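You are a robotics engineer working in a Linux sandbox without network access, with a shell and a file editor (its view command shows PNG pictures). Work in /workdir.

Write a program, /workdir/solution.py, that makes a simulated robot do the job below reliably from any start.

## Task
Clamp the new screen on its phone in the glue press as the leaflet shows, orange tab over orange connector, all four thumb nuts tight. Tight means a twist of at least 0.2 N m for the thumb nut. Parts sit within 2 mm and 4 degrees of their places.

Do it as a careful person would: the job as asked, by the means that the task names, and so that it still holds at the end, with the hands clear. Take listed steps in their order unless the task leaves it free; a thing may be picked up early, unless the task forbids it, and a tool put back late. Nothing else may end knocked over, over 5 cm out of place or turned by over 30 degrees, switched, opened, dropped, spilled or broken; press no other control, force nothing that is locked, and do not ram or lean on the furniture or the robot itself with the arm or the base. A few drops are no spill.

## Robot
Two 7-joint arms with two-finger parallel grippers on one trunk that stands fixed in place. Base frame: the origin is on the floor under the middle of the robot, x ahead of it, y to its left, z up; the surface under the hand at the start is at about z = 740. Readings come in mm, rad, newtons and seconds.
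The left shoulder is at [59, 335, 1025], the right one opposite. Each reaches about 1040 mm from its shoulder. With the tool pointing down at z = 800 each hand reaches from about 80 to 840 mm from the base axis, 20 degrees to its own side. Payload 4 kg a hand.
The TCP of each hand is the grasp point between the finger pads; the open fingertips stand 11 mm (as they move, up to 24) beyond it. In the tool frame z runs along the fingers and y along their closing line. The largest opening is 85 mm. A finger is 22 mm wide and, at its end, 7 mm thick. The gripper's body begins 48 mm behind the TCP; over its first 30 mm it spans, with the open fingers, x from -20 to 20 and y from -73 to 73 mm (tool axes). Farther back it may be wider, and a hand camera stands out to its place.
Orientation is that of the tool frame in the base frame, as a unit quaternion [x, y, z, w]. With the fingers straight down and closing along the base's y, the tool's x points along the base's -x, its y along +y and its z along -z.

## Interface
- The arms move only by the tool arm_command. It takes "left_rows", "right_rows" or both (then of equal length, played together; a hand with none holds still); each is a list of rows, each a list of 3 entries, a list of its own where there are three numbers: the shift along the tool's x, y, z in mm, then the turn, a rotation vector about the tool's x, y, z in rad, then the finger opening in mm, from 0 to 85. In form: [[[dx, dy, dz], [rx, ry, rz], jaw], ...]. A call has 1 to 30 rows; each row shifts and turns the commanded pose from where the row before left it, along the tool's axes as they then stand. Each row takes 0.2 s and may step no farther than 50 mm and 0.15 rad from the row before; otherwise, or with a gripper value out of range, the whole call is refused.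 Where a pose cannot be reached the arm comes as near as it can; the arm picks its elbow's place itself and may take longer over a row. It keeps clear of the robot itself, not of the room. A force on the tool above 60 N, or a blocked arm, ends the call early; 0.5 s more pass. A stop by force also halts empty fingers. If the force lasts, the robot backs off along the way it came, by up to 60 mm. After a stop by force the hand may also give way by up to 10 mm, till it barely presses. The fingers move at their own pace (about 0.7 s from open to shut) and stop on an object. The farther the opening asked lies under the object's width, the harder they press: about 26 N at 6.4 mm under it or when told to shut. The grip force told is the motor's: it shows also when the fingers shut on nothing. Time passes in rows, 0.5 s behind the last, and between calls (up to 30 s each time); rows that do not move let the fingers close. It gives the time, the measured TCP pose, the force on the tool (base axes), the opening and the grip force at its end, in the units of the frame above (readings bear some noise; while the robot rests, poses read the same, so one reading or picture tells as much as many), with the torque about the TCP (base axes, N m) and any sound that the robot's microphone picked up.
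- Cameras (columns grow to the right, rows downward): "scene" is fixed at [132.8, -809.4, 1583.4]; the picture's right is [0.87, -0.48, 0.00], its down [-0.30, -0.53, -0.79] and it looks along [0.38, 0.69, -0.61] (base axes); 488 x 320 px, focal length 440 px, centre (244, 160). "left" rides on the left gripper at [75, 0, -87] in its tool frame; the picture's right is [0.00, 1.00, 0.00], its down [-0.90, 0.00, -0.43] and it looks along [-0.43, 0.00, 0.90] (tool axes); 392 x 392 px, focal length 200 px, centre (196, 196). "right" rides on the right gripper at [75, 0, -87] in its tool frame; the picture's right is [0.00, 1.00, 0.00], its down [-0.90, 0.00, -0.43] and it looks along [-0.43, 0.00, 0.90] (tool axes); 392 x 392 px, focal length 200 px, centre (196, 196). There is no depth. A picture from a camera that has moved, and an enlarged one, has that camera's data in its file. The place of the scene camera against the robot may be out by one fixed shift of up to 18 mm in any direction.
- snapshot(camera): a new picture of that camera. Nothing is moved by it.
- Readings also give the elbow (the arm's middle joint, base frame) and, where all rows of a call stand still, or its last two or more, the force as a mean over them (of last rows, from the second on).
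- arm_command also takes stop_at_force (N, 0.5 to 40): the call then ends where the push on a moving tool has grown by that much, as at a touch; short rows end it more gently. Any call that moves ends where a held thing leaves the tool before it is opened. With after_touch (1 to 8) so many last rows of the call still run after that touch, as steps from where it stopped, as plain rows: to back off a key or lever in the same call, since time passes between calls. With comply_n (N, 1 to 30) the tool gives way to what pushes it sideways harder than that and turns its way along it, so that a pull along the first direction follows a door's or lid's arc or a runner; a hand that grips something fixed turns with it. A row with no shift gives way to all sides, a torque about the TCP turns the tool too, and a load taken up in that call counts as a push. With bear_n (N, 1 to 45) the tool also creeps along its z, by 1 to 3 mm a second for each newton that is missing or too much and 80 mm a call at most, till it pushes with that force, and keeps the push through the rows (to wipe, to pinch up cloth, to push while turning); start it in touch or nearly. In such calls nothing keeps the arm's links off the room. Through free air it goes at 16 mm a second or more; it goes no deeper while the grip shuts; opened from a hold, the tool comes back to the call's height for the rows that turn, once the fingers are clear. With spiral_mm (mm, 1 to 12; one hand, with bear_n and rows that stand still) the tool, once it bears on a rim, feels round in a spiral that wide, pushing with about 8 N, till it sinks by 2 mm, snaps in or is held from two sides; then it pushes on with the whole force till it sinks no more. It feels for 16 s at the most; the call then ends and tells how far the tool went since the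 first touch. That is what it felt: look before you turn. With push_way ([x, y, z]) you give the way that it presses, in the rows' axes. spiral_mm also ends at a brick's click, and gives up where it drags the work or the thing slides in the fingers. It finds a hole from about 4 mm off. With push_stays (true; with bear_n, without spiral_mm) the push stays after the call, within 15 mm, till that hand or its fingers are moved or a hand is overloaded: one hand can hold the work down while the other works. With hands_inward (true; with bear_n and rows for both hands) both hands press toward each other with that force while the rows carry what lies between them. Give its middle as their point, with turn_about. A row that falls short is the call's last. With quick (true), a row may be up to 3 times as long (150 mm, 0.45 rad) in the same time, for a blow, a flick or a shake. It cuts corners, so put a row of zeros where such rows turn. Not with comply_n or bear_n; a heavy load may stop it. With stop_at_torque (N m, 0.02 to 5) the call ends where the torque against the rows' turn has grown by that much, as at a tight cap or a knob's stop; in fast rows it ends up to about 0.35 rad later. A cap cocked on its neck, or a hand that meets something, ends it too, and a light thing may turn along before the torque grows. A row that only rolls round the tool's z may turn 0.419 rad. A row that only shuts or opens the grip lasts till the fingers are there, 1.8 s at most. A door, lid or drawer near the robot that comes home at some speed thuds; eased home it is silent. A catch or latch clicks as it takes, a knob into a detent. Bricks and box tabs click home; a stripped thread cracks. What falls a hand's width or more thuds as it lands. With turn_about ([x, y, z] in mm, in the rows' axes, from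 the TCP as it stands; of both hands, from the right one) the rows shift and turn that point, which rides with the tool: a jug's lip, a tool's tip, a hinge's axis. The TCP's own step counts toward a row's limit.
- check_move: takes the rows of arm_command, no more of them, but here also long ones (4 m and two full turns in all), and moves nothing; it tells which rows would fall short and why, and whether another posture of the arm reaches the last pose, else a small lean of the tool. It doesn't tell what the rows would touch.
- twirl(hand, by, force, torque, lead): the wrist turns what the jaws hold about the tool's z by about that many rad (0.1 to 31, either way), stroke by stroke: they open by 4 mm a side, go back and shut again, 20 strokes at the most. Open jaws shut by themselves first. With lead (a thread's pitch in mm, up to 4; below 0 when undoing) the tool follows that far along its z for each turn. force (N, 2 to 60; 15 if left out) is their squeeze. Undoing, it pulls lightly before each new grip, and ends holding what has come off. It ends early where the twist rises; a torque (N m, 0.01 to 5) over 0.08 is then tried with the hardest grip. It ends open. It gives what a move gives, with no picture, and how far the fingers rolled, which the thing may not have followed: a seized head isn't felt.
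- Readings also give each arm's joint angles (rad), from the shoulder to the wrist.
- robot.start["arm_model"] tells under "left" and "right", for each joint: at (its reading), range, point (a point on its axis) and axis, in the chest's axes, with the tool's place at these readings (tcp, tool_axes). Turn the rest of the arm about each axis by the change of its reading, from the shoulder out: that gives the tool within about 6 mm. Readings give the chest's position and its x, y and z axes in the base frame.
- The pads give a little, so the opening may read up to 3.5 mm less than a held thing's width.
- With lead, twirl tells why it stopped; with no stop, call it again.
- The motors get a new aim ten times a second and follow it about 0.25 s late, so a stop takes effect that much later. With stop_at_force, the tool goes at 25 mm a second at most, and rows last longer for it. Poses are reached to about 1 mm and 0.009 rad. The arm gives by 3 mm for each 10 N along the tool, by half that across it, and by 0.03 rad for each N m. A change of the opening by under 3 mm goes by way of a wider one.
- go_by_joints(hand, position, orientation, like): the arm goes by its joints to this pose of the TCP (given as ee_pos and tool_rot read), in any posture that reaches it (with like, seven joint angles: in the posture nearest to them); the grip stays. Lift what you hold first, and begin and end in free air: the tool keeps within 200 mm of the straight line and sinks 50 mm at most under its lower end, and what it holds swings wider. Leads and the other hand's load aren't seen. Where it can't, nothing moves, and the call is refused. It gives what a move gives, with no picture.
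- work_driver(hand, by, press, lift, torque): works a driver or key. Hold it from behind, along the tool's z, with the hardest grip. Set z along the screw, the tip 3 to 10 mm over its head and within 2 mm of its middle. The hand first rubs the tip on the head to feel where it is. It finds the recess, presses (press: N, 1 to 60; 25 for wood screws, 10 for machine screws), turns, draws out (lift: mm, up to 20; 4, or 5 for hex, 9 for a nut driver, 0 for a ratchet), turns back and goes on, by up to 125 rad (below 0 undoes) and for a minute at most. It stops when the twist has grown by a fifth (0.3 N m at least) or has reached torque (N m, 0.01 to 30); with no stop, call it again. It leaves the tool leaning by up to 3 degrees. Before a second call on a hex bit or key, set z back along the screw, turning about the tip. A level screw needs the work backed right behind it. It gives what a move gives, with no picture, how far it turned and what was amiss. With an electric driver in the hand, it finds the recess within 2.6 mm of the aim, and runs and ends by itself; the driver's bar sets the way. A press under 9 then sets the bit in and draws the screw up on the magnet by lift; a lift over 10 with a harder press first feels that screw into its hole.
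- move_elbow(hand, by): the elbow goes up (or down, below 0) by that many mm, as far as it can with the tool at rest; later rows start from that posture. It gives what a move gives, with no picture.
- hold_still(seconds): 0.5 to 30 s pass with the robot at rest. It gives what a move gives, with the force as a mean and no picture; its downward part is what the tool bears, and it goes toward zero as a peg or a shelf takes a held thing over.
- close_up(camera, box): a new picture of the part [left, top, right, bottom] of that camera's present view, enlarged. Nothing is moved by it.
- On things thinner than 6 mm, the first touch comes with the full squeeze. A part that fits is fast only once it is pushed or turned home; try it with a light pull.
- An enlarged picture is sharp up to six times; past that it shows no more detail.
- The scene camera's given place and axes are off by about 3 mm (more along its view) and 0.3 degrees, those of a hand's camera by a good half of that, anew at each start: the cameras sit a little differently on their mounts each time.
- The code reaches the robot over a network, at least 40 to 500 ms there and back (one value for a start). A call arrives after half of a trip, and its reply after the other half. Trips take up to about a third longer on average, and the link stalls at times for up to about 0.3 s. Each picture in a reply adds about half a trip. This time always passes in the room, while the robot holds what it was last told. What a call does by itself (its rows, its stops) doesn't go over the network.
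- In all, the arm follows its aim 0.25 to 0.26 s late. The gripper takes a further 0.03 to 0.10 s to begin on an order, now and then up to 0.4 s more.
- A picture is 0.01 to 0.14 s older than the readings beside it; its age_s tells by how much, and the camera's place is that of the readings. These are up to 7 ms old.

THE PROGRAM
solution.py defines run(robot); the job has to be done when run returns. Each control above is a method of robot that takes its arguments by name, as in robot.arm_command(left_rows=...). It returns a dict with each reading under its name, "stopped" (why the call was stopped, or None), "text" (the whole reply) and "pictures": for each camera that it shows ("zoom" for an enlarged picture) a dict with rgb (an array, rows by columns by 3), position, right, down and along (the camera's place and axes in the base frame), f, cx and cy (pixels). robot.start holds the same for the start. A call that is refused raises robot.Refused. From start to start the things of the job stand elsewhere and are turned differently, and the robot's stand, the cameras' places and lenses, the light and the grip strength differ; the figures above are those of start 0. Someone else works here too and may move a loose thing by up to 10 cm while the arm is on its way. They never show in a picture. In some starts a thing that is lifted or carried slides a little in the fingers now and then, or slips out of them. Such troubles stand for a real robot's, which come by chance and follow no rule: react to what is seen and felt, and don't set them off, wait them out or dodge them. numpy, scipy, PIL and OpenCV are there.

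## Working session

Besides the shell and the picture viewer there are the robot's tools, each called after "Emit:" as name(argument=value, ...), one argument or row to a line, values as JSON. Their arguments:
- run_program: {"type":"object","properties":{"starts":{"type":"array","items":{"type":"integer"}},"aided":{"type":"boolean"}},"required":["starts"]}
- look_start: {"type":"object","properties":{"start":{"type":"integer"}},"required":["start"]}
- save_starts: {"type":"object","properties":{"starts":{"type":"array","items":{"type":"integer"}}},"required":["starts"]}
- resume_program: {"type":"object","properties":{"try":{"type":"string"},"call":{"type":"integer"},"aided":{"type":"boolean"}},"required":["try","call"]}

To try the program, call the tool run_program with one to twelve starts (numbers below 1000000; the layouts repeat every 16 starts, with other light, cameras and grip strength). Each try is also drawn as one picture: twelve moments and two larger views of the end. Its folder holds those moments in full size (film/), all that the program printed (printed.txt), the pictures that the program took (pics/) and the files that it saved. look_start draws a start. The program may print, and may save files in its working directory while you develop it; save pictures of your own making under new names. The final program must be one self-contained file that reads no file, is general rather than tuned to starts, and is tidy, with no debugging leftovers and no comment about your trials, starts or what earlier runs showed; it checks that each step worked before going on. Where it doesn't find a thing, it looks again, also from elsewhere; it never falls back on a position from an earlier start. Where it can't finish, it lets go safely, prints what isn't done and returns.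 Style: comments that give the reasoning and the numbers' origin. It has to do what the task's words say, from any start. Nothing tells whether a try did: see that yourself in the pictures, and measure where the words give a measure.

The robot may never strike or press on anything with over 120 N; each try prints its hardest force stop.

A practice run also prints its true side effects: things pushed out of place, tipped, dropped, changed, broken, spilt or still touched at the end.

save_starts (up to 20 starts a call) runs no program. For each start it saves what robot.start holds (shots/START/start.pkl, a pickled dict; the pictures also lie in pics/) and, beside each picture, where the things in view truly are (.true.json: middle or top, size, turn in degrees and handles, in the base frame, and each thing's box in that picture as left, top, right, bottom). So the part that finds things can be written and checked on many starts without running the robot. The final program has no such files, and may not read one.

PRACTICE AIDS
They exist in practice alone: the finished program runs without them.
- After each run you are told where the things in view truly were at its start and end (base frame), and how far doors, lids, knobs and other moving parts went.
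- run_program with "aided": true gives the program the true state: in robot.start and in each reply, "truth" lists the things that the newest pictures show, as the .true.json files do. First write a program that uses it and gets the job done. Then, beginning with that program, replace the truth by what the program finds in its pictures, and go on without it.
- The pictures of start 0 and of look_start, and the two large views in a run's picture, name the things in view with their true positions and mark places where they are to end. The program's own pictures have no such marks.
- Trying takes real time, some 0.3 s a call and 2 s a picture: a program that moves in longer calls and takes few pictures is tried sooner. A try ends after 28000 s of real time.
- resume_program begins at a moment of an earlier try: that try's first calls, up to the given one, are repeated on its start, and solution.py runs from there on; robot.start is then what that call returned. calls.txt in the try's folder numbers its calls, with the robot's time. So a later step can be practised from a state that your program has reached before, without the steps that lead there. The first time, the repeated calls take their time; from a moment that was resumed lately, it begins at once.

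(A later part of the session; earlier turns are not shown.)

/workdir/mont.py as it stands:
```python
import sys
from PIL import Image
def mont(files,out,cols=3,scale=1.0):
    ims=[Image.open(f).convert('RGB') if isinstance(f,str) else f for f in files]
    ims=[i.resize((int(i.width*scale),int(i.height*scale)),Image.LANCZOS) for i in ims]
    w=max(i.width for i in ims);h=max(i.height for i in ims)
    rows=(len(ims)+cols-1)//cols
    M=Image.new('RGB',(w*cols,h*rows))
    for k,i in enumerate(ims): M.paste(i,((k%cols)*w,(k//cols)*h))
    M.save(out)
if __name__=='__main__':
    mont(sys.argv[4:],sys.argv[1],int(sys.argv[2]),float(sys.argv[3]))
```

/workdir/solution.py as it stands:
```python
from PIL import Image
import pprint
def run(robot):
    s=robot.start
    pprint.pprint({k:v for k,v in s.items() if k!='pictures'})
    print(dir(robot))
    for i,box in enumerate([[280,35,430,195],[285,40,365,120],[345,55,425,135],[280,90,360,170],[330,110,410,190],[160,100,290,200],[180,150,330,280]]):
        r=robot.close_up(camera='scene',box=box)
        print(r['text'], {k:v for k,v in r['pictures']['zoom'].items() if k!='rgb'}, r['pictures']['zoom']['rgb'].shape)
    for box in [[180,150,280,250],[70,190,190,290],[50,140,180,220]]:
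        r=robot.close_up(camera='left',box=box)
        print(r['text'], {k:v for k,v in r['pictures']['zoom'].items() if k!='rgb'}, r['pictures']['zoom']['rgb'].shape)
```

View /workdir/pics/all_scene.png

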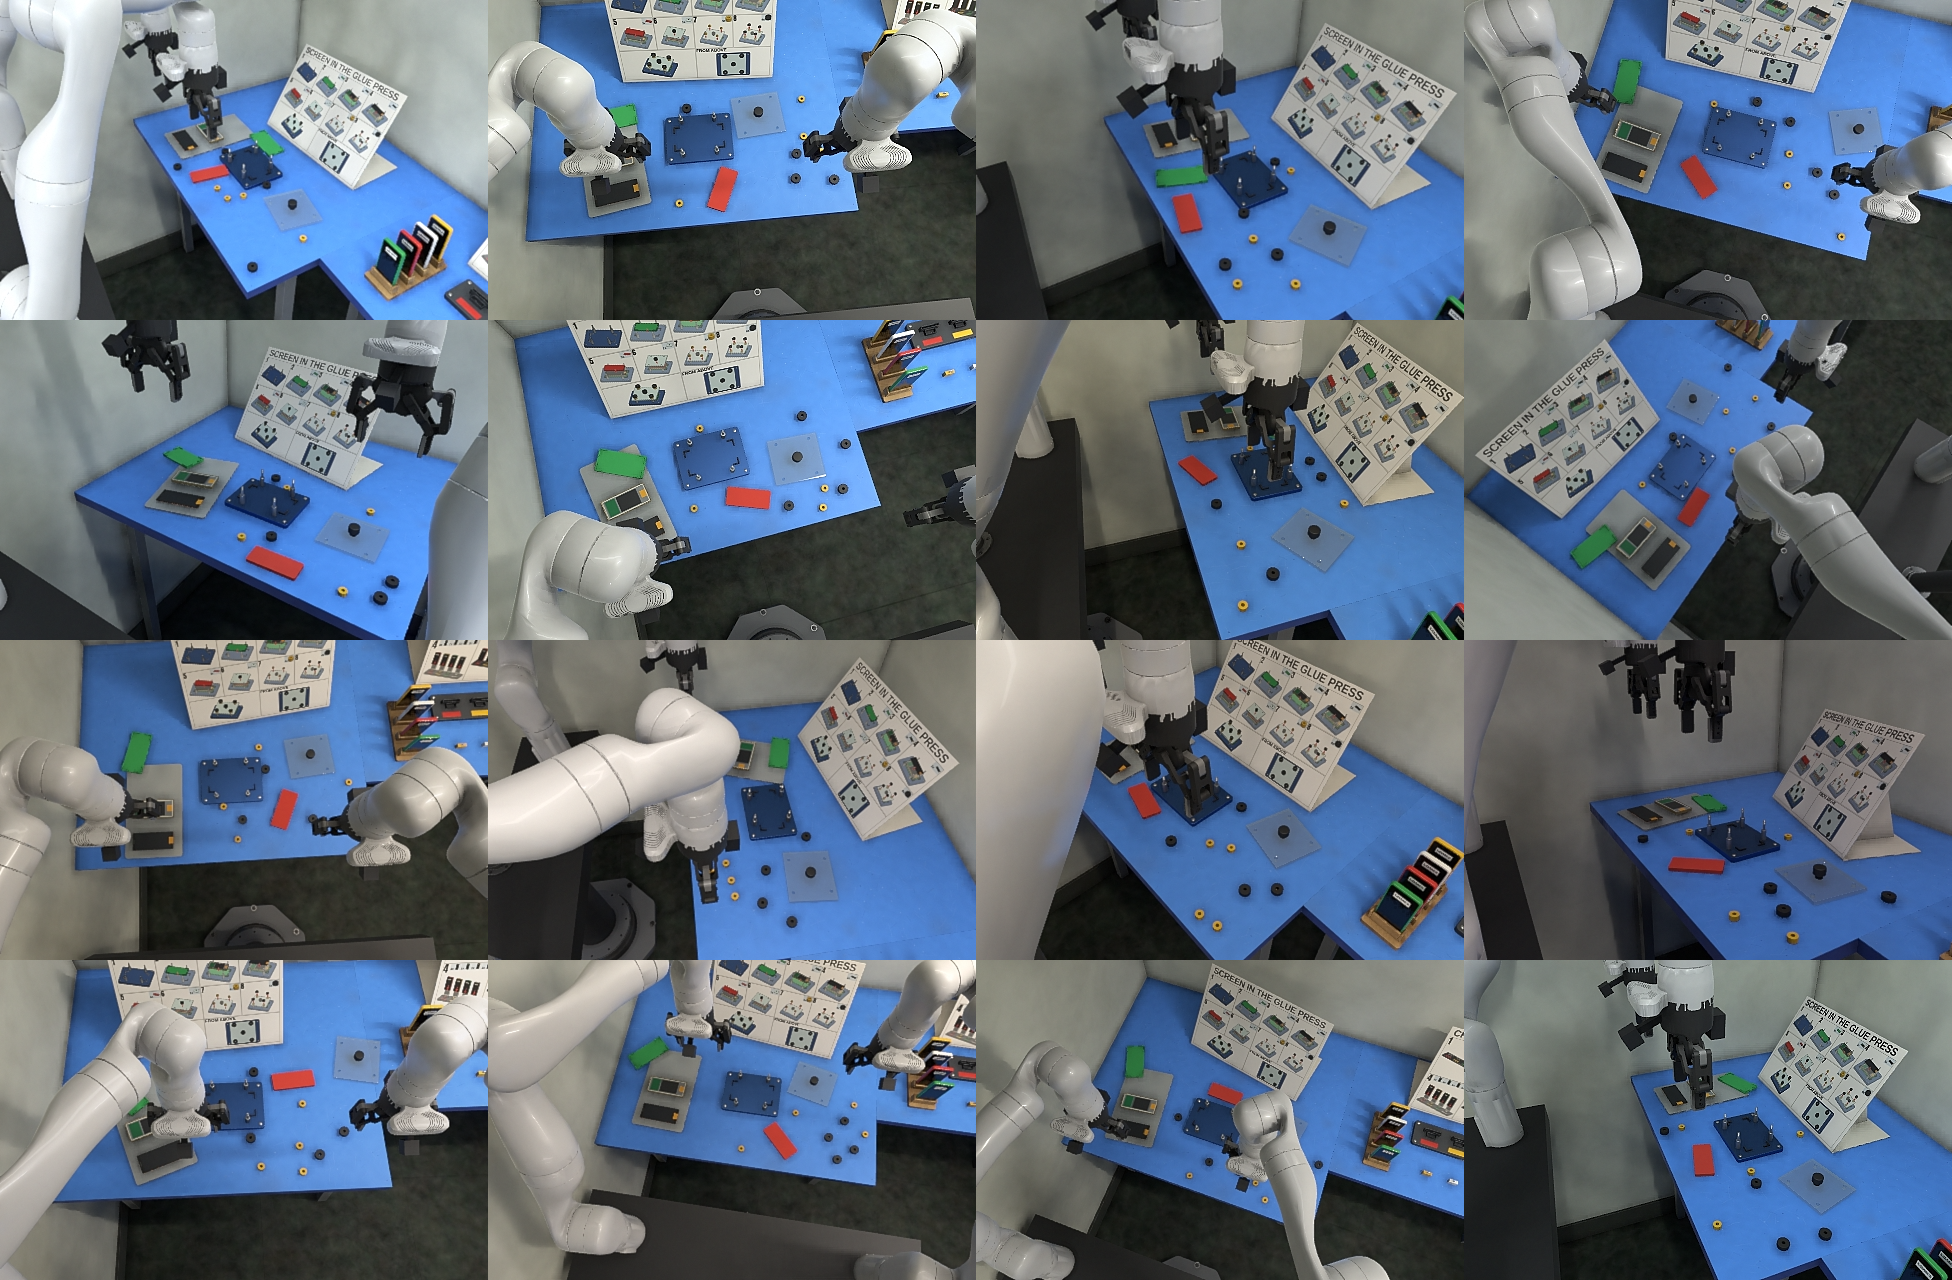

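View /workdir/pics/all_left.png

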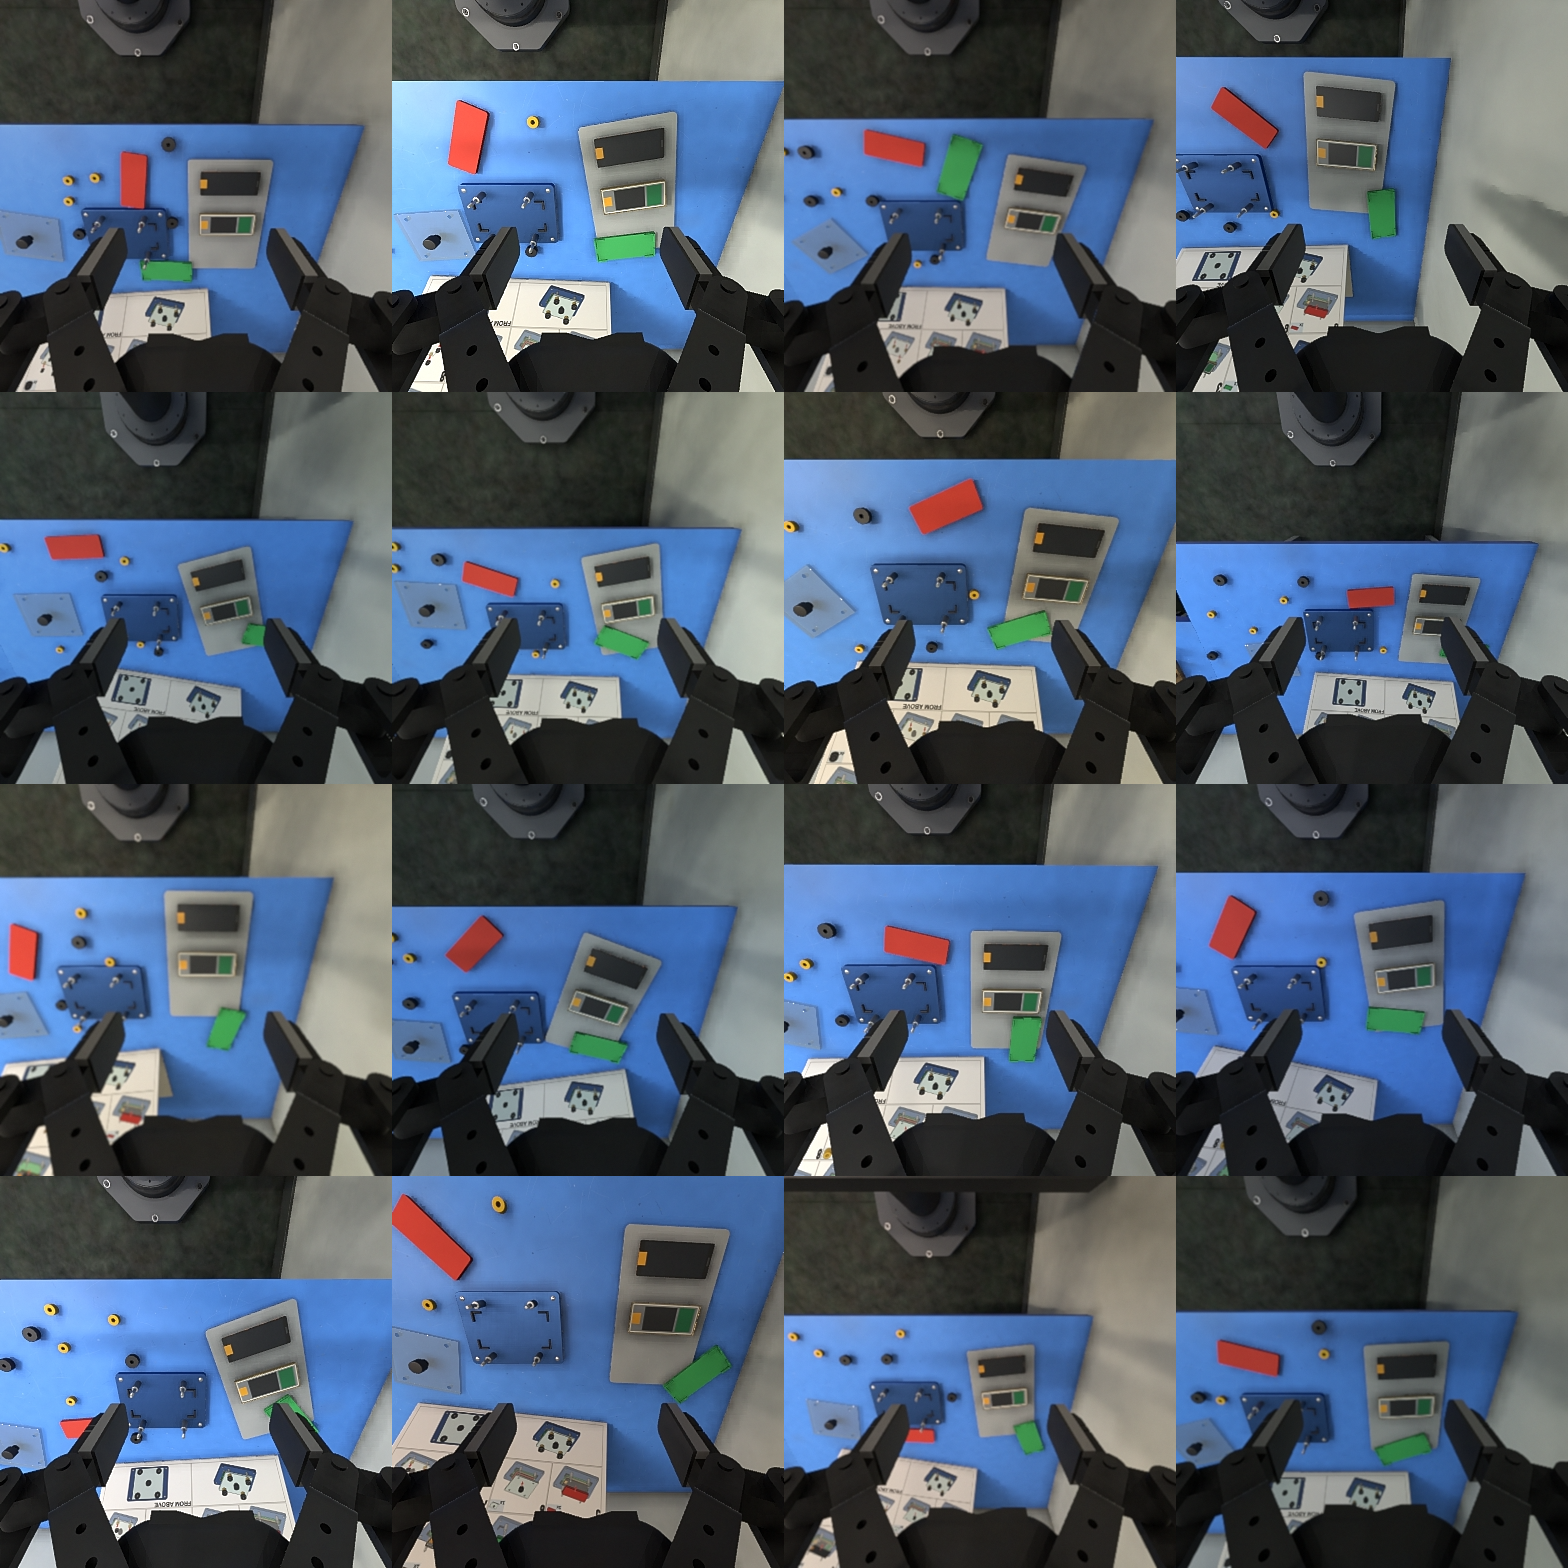

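```bash
cd /workdir; python3 - <<'EOF'
import pickle,json,numpy as np
S=[pickle.load(open(f'shots/{i}/start.pkl','rb')) for i in range(16)]
for i,s in enumerate(S):
    T={}
    for c in ['scene','left','right']:
        for t in json.load(open(f'shots/{i}/pics/000_{c}.true.json'))['things']:
            T[(t['name'],tuple(t['centre']))]=t
    o=f"{i} L{np.round(s['left_ee_pos']).astype(int).tolist()} R{np.round(s['right_ee_pos']).astype(int).tolist()} f{s['pictures']['left']['f']} "
    for k,t in sorted(T.items()):
        n=t['name']
        if n in('loan phone','screen parts board'): continue
        c=[int(v) for v in t['centre']]
        if n in('rubber buffer','thumb nut'): o+=f" {n[0]}{c[0]},{c[1]}"+(f",z{c[2]}" if c[2] not in (745,747) else '')
        else: o+=f" {n.split()[-1]}{c[0]},{c[1]},{c[2]}/{int(t['yaw'])}"+(f"t{t['tilt']}" if t['tilt'] else '')
    print(o)
EOF
```

```text
0 L[482, 251, 1024] R[454, -76, 1070] f200.1  phone640,315,757/-90 mould782,179,748/-89t3 plate683,-119,756/-100 pad549,129,744/171 screen550,316,754/-90 r541,57 r546,4 r592,-8 r646,-223 t477,202 t487,-241 t641,201 t671,-5
1 L[496, 301, 1001] R[445, -115, 1069] f200.1  phone582,383,757/-81 mould702,378,751/98 plate679,-14,756/94 pad481,99,744/-24 screen493,369,754/-81 r453,212 r557,-171 r605,-129 r715,-140 t478,-189 t490,-91 t557,-103 t714,178
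2 L[492, 231, 1047] R[443, -123, 1075] f200.1  phone653,343,757/-99 mould538,186,745/161 plate737,-134,756/-61 pad497,66,744/77 screen564,357,754/-99 r503,-152 r587,-72 r599,-205 r787,72 t503,-103 t607,0 t608,-131 t770,117
3 L[534, 416, 1059] R[521, -154, 1027] f200.1  phone557,364,757/-95 mould698,438,750/-176t8 plate723,-200,756/-69 pad493,178,744/-132 screen467,372,754/-95 r437,-216 r531,-52 r614,-39 r698,190 t538,-176 t584,-121 t701,-22 t733,77
4 L[422, 182, 1069] R[489, -236, 1051] f200.1  phone595,254,757/-75 mould678,367,750/-105t5 plate617,-174,756/-89 pad448,-70,744/92 screen508,230,754/-75 r449,-216 r477,30 r704,38 r723,-179 t469,-281 t512,-26 t522,-288 t728,83
5 L[506, 197, 1055] R[454, -299, 1065] f200.1  phone668,286,757/-79 mould770,280,751/-114 plate668,-163,756/-94 pad600,-16,744/69 screen580,268,754/-79 r527,-193 r574,-212 r608,125 r811,60 t554,-110 t560,-256 t672,-299 t775,-211
6 L[518, 166, 1008] R[505, -202, 1013] f200.1  phone605,304,757/-96 mould706,247,751/110 plate645,-181,756/-59 pad463,108,744/112 screen515,313,754/-96 r449,-292 r492,-157 r622,152 r760,-110 t475,-29 t527,-245 t753,-10 t753,56
7 L[421, 186, 1084] R[518, -164, 1003] f200.1  phone653,348,757/-94 mould739,438,750/-105t4 plate779,-98,756/7 pad574,181,744/-86 screen563,355,754/-94 r581,-31 r622,-222 r672,-129 r740,215 t526,-167 t531,25 t757,-264 t757,38
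8 L[482, 252, 1048] R[426, -174, 1070] f200.1  phone552,275,757/-91 mould727,323,749/-14t3 plate686,-183,756/96 pad532,-97,744/-23 screen462,276,754/-91 r453,41 r549,77 r600,-288 r722,-35 t478,-241 t499,-174 t508,24 t653,-51
9 L[488, 239, 1017] R[491, -233, 1030] f200.1  phone640,260,757/-111 mould754,262,751/73 plate741,-158,756/-95 pad511,30,744/-50 screen556,292,754/-111 r496,-116 r535,-96 r543,-145 r546,-186 t609,-213 t634,-130 t669,-266 t761,-49
10 L[498, 219, 1009] R[416, -195, 1081] f200.1  phone631,283,757/-91 mould737,320,751/179 plate694,-197,756/76 pad522,107,744/77 screen541,284,754/-91 r429,-221 r439,-262 r557,-103 r584,-144 t494,-42 t531,-242 t582,-284 t684,-71
11 L[486, 243, 1031] R[446, -112, 1043] f200.1  phone581,307,757/-82 mould689,293,751/84 plate667,-181,756/-96 pad487,-15,744/-37 screen491,295,754/-82 r458,-203 r506,-295 r550,143 r741,1 t434,156 t536,-236 t561,-167 t725,-295
12 L[516, 170, 1009] R[506, -198, 1011] f200.1  phone626,305,757/-70 mould722,374,751/-138 plate801,-253,756/-11 pad745,-72,744/95 screen542,273,754/-70 r491,-75 r508,28 r558,-72 r673,-90 t532,-120 t583,50 t590,-188 t771,33
13 L[511, 186, 1026] R[498, -217, 1020] f200.1  phone504,316,757/-93 mould619,405,750/-46t4 plate590,-137,756/76 pad387,-54,744/-137 screen414,320,754/-93 r344,58 r443,-304 r481,-91 r534,-268 t353,-224 t390,-273 t417,-196 t476,-241
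14 L[391, 241, 1108] R[445, -117, 1068] f200.1  phone601,307,757/-83 mould746,389,749/22t4 plate680,-162,756/80 pad736,53,744/87 screen511,297,754/-83 r433,64 r438,-326 r440,-181 r480,-137 t494,21 t496,-78 t602,170 t603,-306
15 L[460, 289, 1018] R[441, -130, 1076] f200.1  phone635,360,757/-87 mould764,362,751/113 plate749,-123,756/-75 pad531,52,744/-106 screen545,355,754/-87 r488,-152 r520,198 r624,-31 r816,56 t469,194 t592,-243 t616,-74 t683,-252
```

Emit:
look_start(
  start=5,
)

```text
time_s: 0.0
left_ee_pos: [506.1, 197.4, 1055.2]
left_tool_rot: [0.0, 1.0, 0.0, 0.0]
left_contact_force: [0.1, -0.4, 0.1]
left_wrist_torque: [0.04, 0.0, 0.01]
left_grip_width: 85.1
left_grip_force: 0.0
left_joint angles: [-0.201, 0.492, -0.812, 1.337, 0.353, 1.457, 2.553]
left_elbow: [249.4, 377.4, 1396.1]
right_ee_pos: [453.9, -299.0, 1065.4]
right_tool_rot: [0.0, 1.0, 0.0, 0.0]
right_contact_force: [0.0, 0.8, 0.4]
right_wrist_torque: [-0.02, -0.01, 0.02]
right_grip_width: 85.1
right_grip_force: 0.0
right_joint angles: [-0.792, 0.597, -1.487, 1.532, 0.595, 1.555, 2.454]
right_elbow: [213.4, -500.7, 1377.1]
chest position: [0.0, 0.0, 1024.9]
chest axes: [[1.0, -0.0002, 0.0], [0.0002, 1.0, 0.0], [0.0, 0.0, 1.0]]
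pictures: runs/003_start5/pics/000_scene.png, runs/003_start5/pics/000_right.png, runs/003_start5/pics/000_left.png
```

View /workdir/runs/002_start0/film.png

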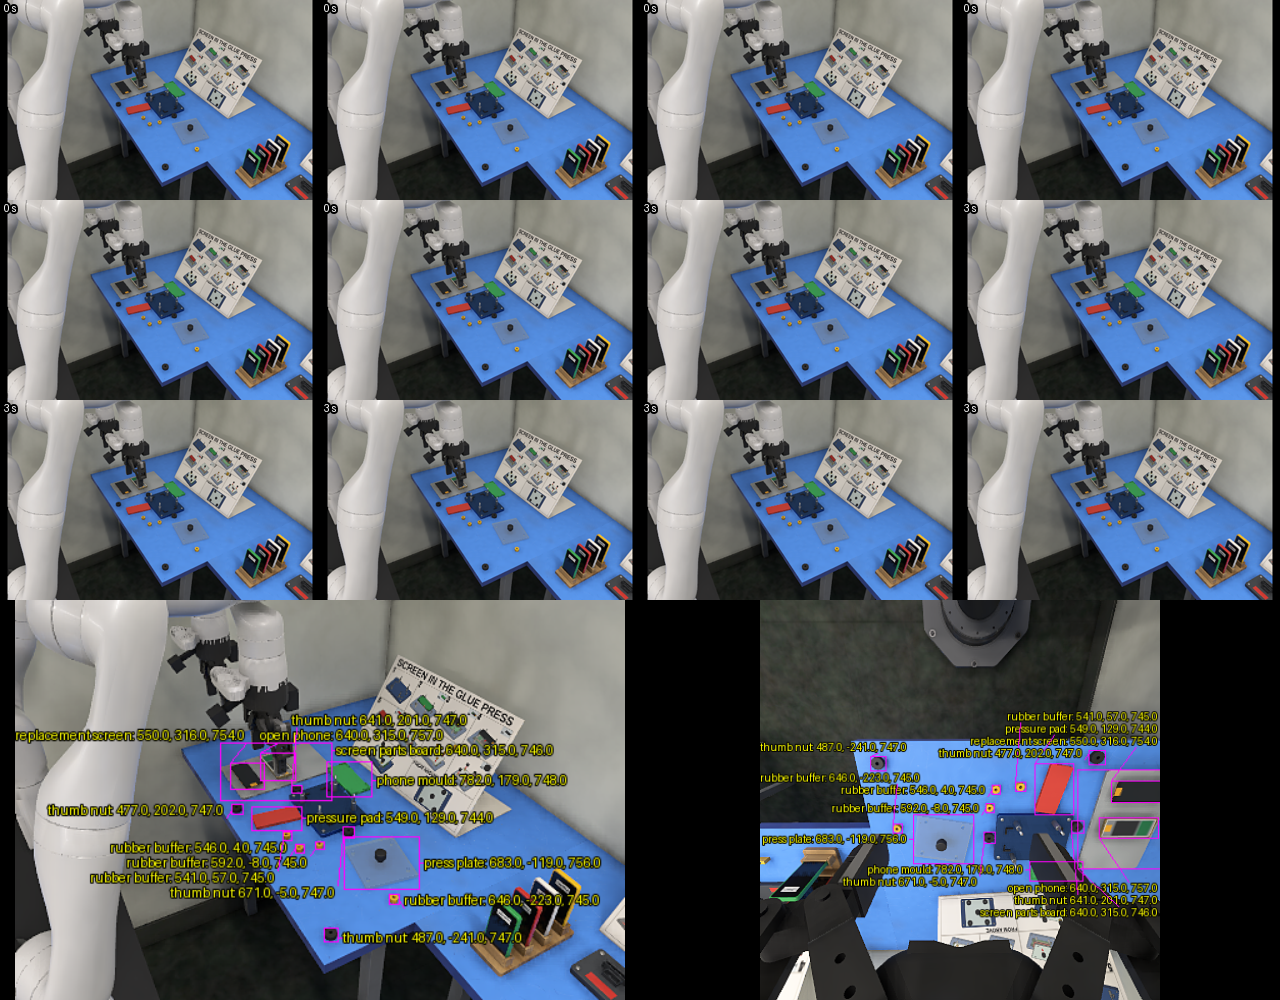

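```bash
cd /workdir; mkdir -p dev; cat > dev/base0.py <<'EOF'
import numpy as np, pickle, time
from scipy.spatial.transform import Rotation as Rot
R0=np.diag([-1.,1.,-1.])
def Rz(a): return Rot.from_rotvec([0,0,a]).as_matrix()
def down(psi): return Rz(psi)@R0
class Arm:
    def __init__(s,robot,name):
        s.r=robot; s.n=name; s.take(robot.start); s.jaw=min(85,s.width)
        s.psi=np.arctan2(-s.R[1,0],-s.R[0,0])
    def take(s,rep):
        s.rep=rep
        s.p=np.array(rep[s.n+'_ee_pos'],float); s.R=Rot.from_quat(rep[s.n+'_tool_rot']).as_matrix()
        s.width=rep[s.n+'_grip_width']; s.q=np.array(rep[s.n+'_joint angles']); s.F=np.array(rep[s.n+'_contact_force'])
        return rep
    def cmd(s,rows,**k):
        return s.take(s.r.arm_command(**{s.n+'_rows':rows},**k))
    def go(s,p,psi=None,jaw=None,step=40,R=None,**k):
        if jaw is not None: s.jaw=jaw
        if psi is None: psi=s.psi
        p=np.array(p,float)
        cur=np.arctan2(-s.R[1,0],-s.R[0,0]); cur+=2*np.pi*round((s.psi-cur)/2/np.pi)
        T0=down(cur).T@s.R
        T1=np.eye(3) if R is None else R
        n=int(max(1,np.ceil(np.linalg.norm(p-s.p)/step),np.ceil((abs(psi-cur)+np.linalg.norm(Rot.from_matrix(T0.T@T1).as_rotvec()))/0.14)))
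        rows=[];P=s.p;Q=s.R
        dT=Rot.from_matrix(T0.T@T1).as_rotvec()
        for i in range(1,n+1):
            t=i/n
            P2=s.p+(p-s.p)*t; Q2=down(cur+(psi-cur)*t)@T0@Rot.from_rotvec(dT*t).as_matrix()
            rows.append([(Q.T@(P2-P)).tolist(),Rot.from_matrix(Q.T@Q2).as_rotvec().tolist(),float(s.jaw)])
            P,Q=P2,Q2
        for i in range(0,n,30):
            rep=s.cmd(rows[i:i+30],**k)
        s.psi=psi
        e=Rot.from_matrix(s.R@(down(psi)@T1).T).as_rotvec()
        print(s.n,'go',np.round(p,1),round(psi,2),'err',np.round(s.p-p,2),np.round(e,4),'q',s.q,rep['stopped'],list(rep.get('pictures',{})), rep['time_s'])
        return rep
def proj(pic,P):
    d=np.asarray(P,float)-pic['position']
    z=d@pic['along']
    return np.stack([pic['cx']+pic['f']*(d@pic['right'])/z,pic['cy']+pic['f']*(d@pic['down'])/z],-1)
LOG=[]
def zoom(arm,P,half,tag):
    pic=arm.r.snapshot(camera=arm.n)['pictures'][arm.n] if half is None else None
    if pic is None:
        c=arm.p+arm.R@[75,0,-87]
        cam=dict(position=c,right=arm.R@[0,1,0],down=arm.R@[-.903,0,-.43],along=arm.R@[-.43,0,.903],f=200,cx=196,cy=196)
        u=proj(cam,P); h=half*200/np.linalg.norm(np.array(P)-c)
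        u=np.clip(u,h,392-h)
        pic=arm.r.close_up(camera=arm.n,box=[int(u[0]-h),int(u[1]-h),int(u[0]-h)+int(2*h),int(u[1]-h)+int(2*h)])['pictures']['zoom']
    LOG.append(dict(tag=tag,pic=pic,p=arm.p.copy(),R=arm.R.copy(),hand=arm.n,q=arm.q,width=arm.width))
    pickle.dump(LOG,open('log.pkl','wb'))
    return pic
EOF
cat dev/base0.py > solution.py; cat >> solution.py <<'EOF'
def run(robot):
    L=Arm(robot,'left'); Rr=Arm(robot,'right')
    Rr.go([420,-300,1000])
    c=np.array([672,100,760.])
    def look(arm,c,psi,h,back=20):
        t=c+Rz(psi)@[back,0,0]; t[2]=h
        arm.go(t,psi); r=arm.go(t,psi)
        return r
    for psi in [0,np.pi/2,np.pi,1.5*np.pi]:
        r=look(L,c,psi,880,45)
        if psi==0: print(r['text'])
        zoom(L,c,None,'press'); zoom(L,c,110,'press')
        if psi in (0,np.pi/2):
            for dx,dy in [(-40,-55),(-40,55),(40,-55),(40,55)]:
                zoom(L,c+[dx,dy,10],45,'press corner')
    look(L,c,np.pi/2,880,45)
    for name,c in [('phone',[640,315,758]),('screen',[550,316,755]),('mould',[782,179,750]),('pad',[549,129,745])]:
        c=np.array(c,float)
        look(L,c,np.pi/2,840,35)
        zoom(L,c,None,name); zoom(L,c,70,name)
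    L.go([500,300,950],np.pi/2)
    for name,c,h in [('plate',[683,-119,750],90),('nut',[487,-241,750],25),('buffer',[546,4,745],25)]:
        c=np.array(c,float)
        look(Rr,c,-np.pi/2,840,35)
        zoom(Rr,c,None,name); zoom(Rr,c,h,name)
EOF
```

```text
(no output)
```

Emit:
run_program(
  starts=[0],
)

```text
start 0: the program ran to its end; ended at 59 s after 56 calls; force stops 0; side effects: none; picture: runs/004_start0/film.png
truly, at the start (base frame, mm): phone mould middle [782.0, 179.0, 748.0], turned -89.0 degrees; open phone middle [640.0, 315.0, 757.0], turned -90.0 degrees; replacement screen middle [550.0, 316.0, 754.0], turned -90.0 degrees; pressure pad middle [549.0, 129.0, 744.0], turned 171.0 degrees; press plate middle [683.0, -119.0, 756.0], turned -100.0 degrees; rubber buffer middle [592.0, -8.0, 745.0], turned -31.0 degrees; rubber buffer middle [546.0, 4.0, 745.0], turned 49.0 degrees; rubber buffer middle [646.0, -223.0, 745.0], turned 11.0 degrees; rubber buffer middle [541.0, 57.0, 745.0], turned 112.0 degrees; thumb nut middle [477.0, 202.0, 747.0], turned 96.0 degrees; thumb nut middle [641.0, 201.0, 747.0], turned -168.0 degrees; thumb nut middle [487.0, -241.0, 747.0], turned 176.0 degrees; thumb nut middle [671.0, -5.0, 747.0], turned -110.0 degrees; screen parts board middle [640.0, 315.0, 746.0], turned -90.0 degrees
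truly, at the end (base frame, mm): phone mould middle [782.0, 179.0, 748.0], turned -89.0 degrees; open phone middle [640.0, 315.0, 757.0], turned -90.0 degrees; replacement screen middle [550.0, 316.0, 754.0], turned -90.0 degrees; pressure pad middle [549.0, 129.0, 744.0], turned 171.0 degrees; press plate middle [683.0, -119.0, 756.0], turned -100.0 degrees; rubber buffer middle [592.0, -8.0, 745.0], turned -31.0 degrees; rubber buffer middle [546.0, 4.0, 745.0], turned 49.0 degrees; rubber buffer middle [646.0, -223.0, 745.0], turned 11.0 degrees; rubber buffer middle [541.0, 57.0, 745.0], turned 112.0 degrees; thumb nut middle [477.0, 202.0, 747.0], turned 96.0 degrees; thumb nut middle [641.0, 201.0, 747.0], turned -168.0 degrees; thumb nut middle [487.0, -241.0, 747.0], turned 176.0 degrees; thumb nut middle [671.0, -5.0, 747.0], turned -110.0 degrees; screen parts board middle [640.0, 315.0, 746.0], turned -90.0 degrees; leaflet middle [960.0, 80.0, 873.0], turned -86.0 degrees; loan phone middle [728.0, -425.0, 814.0], turned -90.0 degrees
  1.054  0.497  0.707 -0.433  1.452 -1.82 ] None [] 21.7
left go [672. 145. 880.] 1.57 err [-0.2  0.4  0.6] [-0.     -0.0057 -0.0028] q [ 0.244  0.93  -0.12   0.929  0.103  1.283  1.227] None [] 27.5
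left go [672. 145. 880.] 1.57 err [-0.5 -0.3 -0.8] [-0.     -0.0057  0.0028] q [ 0.246  0.93  -0.12   0.93   0.103  1.281  1.222] None [] 28.4
left go [640. 350. 840.] 1.57 err [ 0.5  0.8 -0.3] [-0.0042  0.0071 -0.0028] q [-0.117  0.843 -0.15   1.262  0.124  1.054  1.525] None [] 30.3
left go [640. 350. 840.] 1.57 err [ 0.  -0.1  0.2] [ 0.0028 -0.0057 -0.0028] q [-0.11   0.833 -0.147  1.281  0.129  1.033  1.517] None [] 31.2
left go [550. 351. 840.] 1.57 err [ 0.4  0.  -0.1] [0.0014 0.0042 0.0057] q [-0.131  0.663 -0.136  1.637  0.113  0.852  1.513] None [] 33.1
left go [550. 351. 840.] 1.57 err [-0.6 -1.1 -0.4] [-0.0028  0.     -0.0014] q [-0.136  0.661 -0.141  1.644  0.112  0.845  1.522] None [] 34.0
left go [782. 214. 840.] 1.57 err [-5.4  1.3 -0.1] [ 0.0028 -0.0057 -0.0014] q [ 0.157  1.388 -0.089  0.033  0.093  1.716  1.412] None [] 37.5
left go [782. 214. 840.] 1.57 err [-5.4  1.4  0.1] [ 0.0028 -0.0057 -0.0014] q [ 0.157  1.388 -0.089  0.033  0.093  1.717  1.412] None [] 38.4
left go [549. 164. 840.] 1.57 err [-0.4  0.1 -0.8] [-0.0028 -0.0057  0.    ] q [ 0.237  0.705 -0.143  1.553  0.119  0.885  1.15 ] None [] 41.7
left go [549. 164. 840.] 1.57 err [ 0.4 -0.1  0.3] [0.     0.0057 0.    ] q [ 0.237  0.712 -0.143  1.534  0.117  0.908  1.152] None [] 42.6
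left go [500. 300. 950.] 1.57 err [0.8 0.3 0.8] [-0.0042 -0.0014  0.    ] q [-0.045  0.412 -0.152  1.663  0.065  1.068  1.447] None [] 44.8
right go [ 683. -154.  840.] -1.57 err [-1.7  0.8 -0.1] [-0.0028  0.0028 -0.    ] q [ 0.332  0.988  0.141  0.932 -0.122  1.232  1.358] None [] 48.0
right go [ 683. -154.  840.] -1.57 err [0.7 0.  0.2] [-0.0028 -0.      0.0028] q [ 0.328  0.99   0.14   0.927 -0.122  1.23   1.361] None [] 49.6
right go [ 487. -276.  840.] -1.57 err [ 0.9  0.7 -2.2] [-0.0028 -0.      0.0028] q [ 0.215  0.557  0.127  1.861 -0.096  0.73   1.538] None [] 52.9
right go [ 487. -276.  840.] -1.57 err [-0.7  0.   1.3] [ 0.0057 -0.0057 -0.0085] q [ 0.206  0.543  0.124  1.869 -0.103  0.728  1.539] None [] 54.6
right go [546. -31. 840.] -1.57 err [-1.4 -2.   1. ] [-0.0042  0.0014  0.0057] q [ 0.618  0.803  0.127  1.33  -0.105  1.019  1.103] None [] 57.2
right go [546. -31. 840.] -1.57 err [-0.3  1.  -0.2] [ 0.0014  0.0014 -0.0028] q [ 0.618  0.808  0.127  1.323 -0.108  1.018  1.094] None [] 58.1
```

```bash
cd /workdir; ls runs; cat runs/004_start0/printed.txt; ls runs/004_start0 runs/004_start0/pics | head -20
```

```text
002_start0
003_start5
004_start0
right go [ 420. -300. 1000.] -0.0 err [ 1.7 -0.9 -0.3] [ 0.002 -0.    -0.   ] q [-0.101  0.192 -0.211  1.806  0.042  1.147  3.018] None [] 2.6
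left go [717. 100. 880.] 0 err [ 0.8  0.2 -0.6] [ 0.     0.002 -0.002] q [ 0.257  1.175 -0.422  0.442  0.387  1.562  2.71 ] None [] 5.0
left go [717. 100. 880.] 0 err [ 0.5 -0.3  0.4] [0. 0. 0.] q [ 0.255  1.168 -0.422  0.454  0.387  1.555  2.705] None [] 5.8
time_s: 5.8
left_ee_pos: [717.5, 99.7, 880.4]
left_tool_rot: [0.0, 1.0, 0.0, 0.0]
left_contact_force: [-0.1, 0.6, -0.2]
left_wrist_torque: [-0.01, 0.02, 0.01]
left_grip_width: 85.3
left_grip_force: 0.0
left_joint angles: [0.255, 1.168, -0.422, 0.454, 0.387, 1.555, 2.705]
left_elbow: [432.6, 239.3, 1192.8]
right_ee_pos: [421.5, -300.8, 999.7]
right_tool_rot: [0.001, 1.0, 0.001, 0.0]
right_contact_force: [-0.1, 0.0, -0.1]
right_wrist_torque: [0.01, -0.04, 0.01]
right_grip_width: 85.2
right_grip_force: 0.1
right_joint angles: [-0.101, 0.192, -0.211, 1.806, 0.042, 1.147, 3.016]
right_elbow: [136.9, -344.4, 1438.4]
left joints allow a turn about the tool's z of: [0.349, -5.934]
chest position: [-0.2, 0.0, 1024.8]
chest axes: [[1.0, 0.0, 0.0], [0.0, 1.0, 0.0], [0.0, 0.0, 1.0]]
left go [672. 145. 880.] 1.57 err [-1.2  0.2  1.1] [-0.0042 -0.0014  0.0057] q [ 0.222  0.934 -0.178  0.927  0.147  1.29   1.197] None [] 10.6
left go [672. 145. 880.] 1.57 err [-0.4 -0.3 -1.1] [ 0.0057 -0.0057 -0.0057] q [ 0.227  0.937 -0.175  0.927  0.154  1.286  1.203] None [] 11.4
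left go [627. 100. 880.] 3.14 err [0.5 0.4 1.1] [-0.006  0.004  0.006] q [ 0.452  0.857  0.161  1.075 -0.134  1.22  -0.305] None [] 16.3
left go [627. 100. 880.] 3.14 err [-1.2  0.   0.1] [ 0.004 -0.    -0.006] q [ 0.459  0.853  0.162  1.086 -0.127  1.213 -0.302] None [] 17.2
left go [672.  55. 880.] 4.71 err [ 0.8 -0.1 -0.3] [0.     0.0028 0.0028] q [ 0.567  1.056  0.499  0.705 -0.433  1.454 -1.824] None [] 20.8
left go [672.  55. 880.] 4.71 err [ 0.7 -0.3  0.1] [0.     0.0028 0.    ] q [ 0.567  1.054  0.497  0.707 -0.433  1.452 -1.82 ] None [] 21.7
left go [672. 145. 880.] 1.57 err [-0.2  0.4  0.6] [-0.     -0.0057 -0.0028] q [ 0.244  0.93  -0.12   0.929  0.103  1.283  1.227] None [] 27.5
left go [672. 145. 880.] 1.57 err [-0.5 -0.3 -0.8] [-0.     -0.0057  0.0028] q [ 0.246  0.93  -0.12   0.93   0.103  1.281  1.222] None [] 28.4
left go [640. 350. 840.] 1.57 err [ 0.5  0.8 -0.3] [-0.0042  0.0071 -0.0028] q [-0.117  0.843 -0.15   1.262  0.124  1.054  1.525] None [] 30.3
left go [640. 350. 840.] 1.57 err [ 0.  -0.1  0.2] [ 0.0028 -0.0057 -0.0028] q [-0.11   0.833 -0.147  1.281  0.129  1.033  1.517] None [] 31.2
left go [550. 351. 840.] 1.57 err [ 0.4  0.  -0.1] [0.0014 0.0042 0.0057] q [-0.131  0.663 -0.136  1.637  0.113  0.852  1.513] None [] 33.1
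left go [550. 351. 840.] 1.57 err [-0.6 -1.1 -0.4] [-0.0028  0.     -0.0014] q [-0.136  0.661 -0.141  1.644  0.112  0.845  1.522] None [] 34.0
left go [782. 214. 840.] 1.57 err [-5.4  1.3 -0.1] [ 0.0028 -0.0057 -0.0014] q [ 0.157  1.388 -0.089  0.033  0.093  1.716  1.412] None [] 37.5
left go [782. 214. 840.] 1.57 err [-5.4  1.4  0.1] [ 0.0028 -0.0057 -0.0014] q [ 0.157  1.388 -0.089  0.033  0.093  1.717  1.412] None [] 38.4
left go [549. 164. 840.] 1.57 err [-0.4  0.1 -0.8] [-0.0028 -0.0057  0.    ] q [ 0.237  0.705 -0.143  1.553  0.119  0.885  1.15 ] None [] 41.7
left go [549. 164. 840.] 1.57 err [ 0.4 -0.1  0.3] [0.     0.0057 0.    ] q [ 0.237  0.712 -0.143  1.534  0.117  0.908  1.152] None [] 42.6
left go [500. 300. 950.] 1.57 err [0.8 0.3 0.8] [-0.0042 -0.0014  0.    ] q [-0.045  0.412 -0.152  1.663  0.065  1.068  1.447] None [] 44.8
right go [ 683. -154.  840.] -1.57 err [-1.7  0.8 -0.1] [-0.0028  0.0028 -0.    ] q [ 0.332  0.988  0.141  0.932 -0.122  1.232  1.358] None [] 48.0
right go [ 683. -154.  840.] -1.57 err [0.7 0.  0.2] [-0.0028 -0.      0.0028] q [ 0.328  0.99   0.14   0.927 -0.122  1.23   1.361] None [] 49.6
right go [ 487. -276.  840.] -1.57 err [ 0.9  0.7 -2.2] [-0.0028 -0.      0.0028] q [ 0.215  0.557  0.127  1.861 -0.096  0.73   1.538] None [] 52.9
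right go [ 487. -276.  840.] -1.57 err [-0.7  0.   1.3] [ 0.0057 -0.0057 -0.0085] q [ 0.206  0.543  0.124  1.869 -0.103  0.728  1.539] None [] 54.6
right go [546. -31. 840.] -1.57 err [-1.4 -2.   1. ] [-0.0042  0.0014  0.0057] q [ 0.618  0.803  0.127  1.33  -0.105  1.019  1.103] None [] 57.2
right go [546. -31. 840.] -1.57 err [-0.3  1.  -0.2] [ 0.0014  0.0014 -0.0028] q [ 0.618  0.808  0.127  1.323 -0.108  1.018  1.094] None [] 58.1
runs/004_start0:
calls.txt
film
film.png
log.pkl
pics
printed.txt
solution.py

runs/004_start0/pics:
000_left.json
000_left.png
000_right.json
000_right.png
000_scene.json
000_scene.png
005_left.json
005_left.png
006_zoom.json
006_zoom.png
```

```bash
cd /workdir; python3 - <<'EOF'
import pickle
from PIL import Image
from mont import mont
L=pickle.load(open('runs/004_start0/log.pkl','rb'))
for i,l in enumerate(L): print(i,l['tag'],l['pic']['f'],end='; ')
im=[Image.fromarray(l['pic']['rgb']) for l in L]
mont(im[:16],'pics/m1.png',4,1.2)
mont(im[16:],'pics/m2.png',4,1.2)
EOF
cat runs/004_start0/calls.txt | head -20
```

```text
0 press 200.1; 1 press 373.4; 2 press corner 901.4; 3 press corner 901.4; 4 press corner 944.9; 5 press corner 944.9; 6 press 200.1; 7 press 371.7; 8 press corner 881.2; 9 press corner 956.4; 10 press corner 881.2; 11 press corner 956.4; 12 press 200.1; 13 press 373.4; 14 press 200.1; 15 press 373.4; 16 phone 200.1; 17 phone 487.1; 18 screen 200.1; 19 screen 496.3; 20 mould 200.1; 21 mould 509.2; 22 pad 200.1; 23 pad 522.8; 24 plate 200.1; 25 plate 396.1; 26 nut 200.1; 27 nut 1452.3; 28 buffer 200.1; 29 buffer 1479.7; 1 2.6 s arm_command
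2 5.0 s arm_command
3 5.8 s arm_command
4 6.0 s snapshot
5 6.3 s close_up
6 6.6 s close_up
7 6.8 s close_up
8 7.1 s close_up
9 7.4 s close_up
10 10.6 s arm_command
11 11.4 s arm_command
12 11.6 s snapshot
13 11.9 s close_up
14 12.2 s close_up
15 12.4 s close_up
16 12.7 s close_up
17 13.1 s close_up
18 16.3 s arm_command
19 17.2 s arm_command
20 17.4 s snapshot
```

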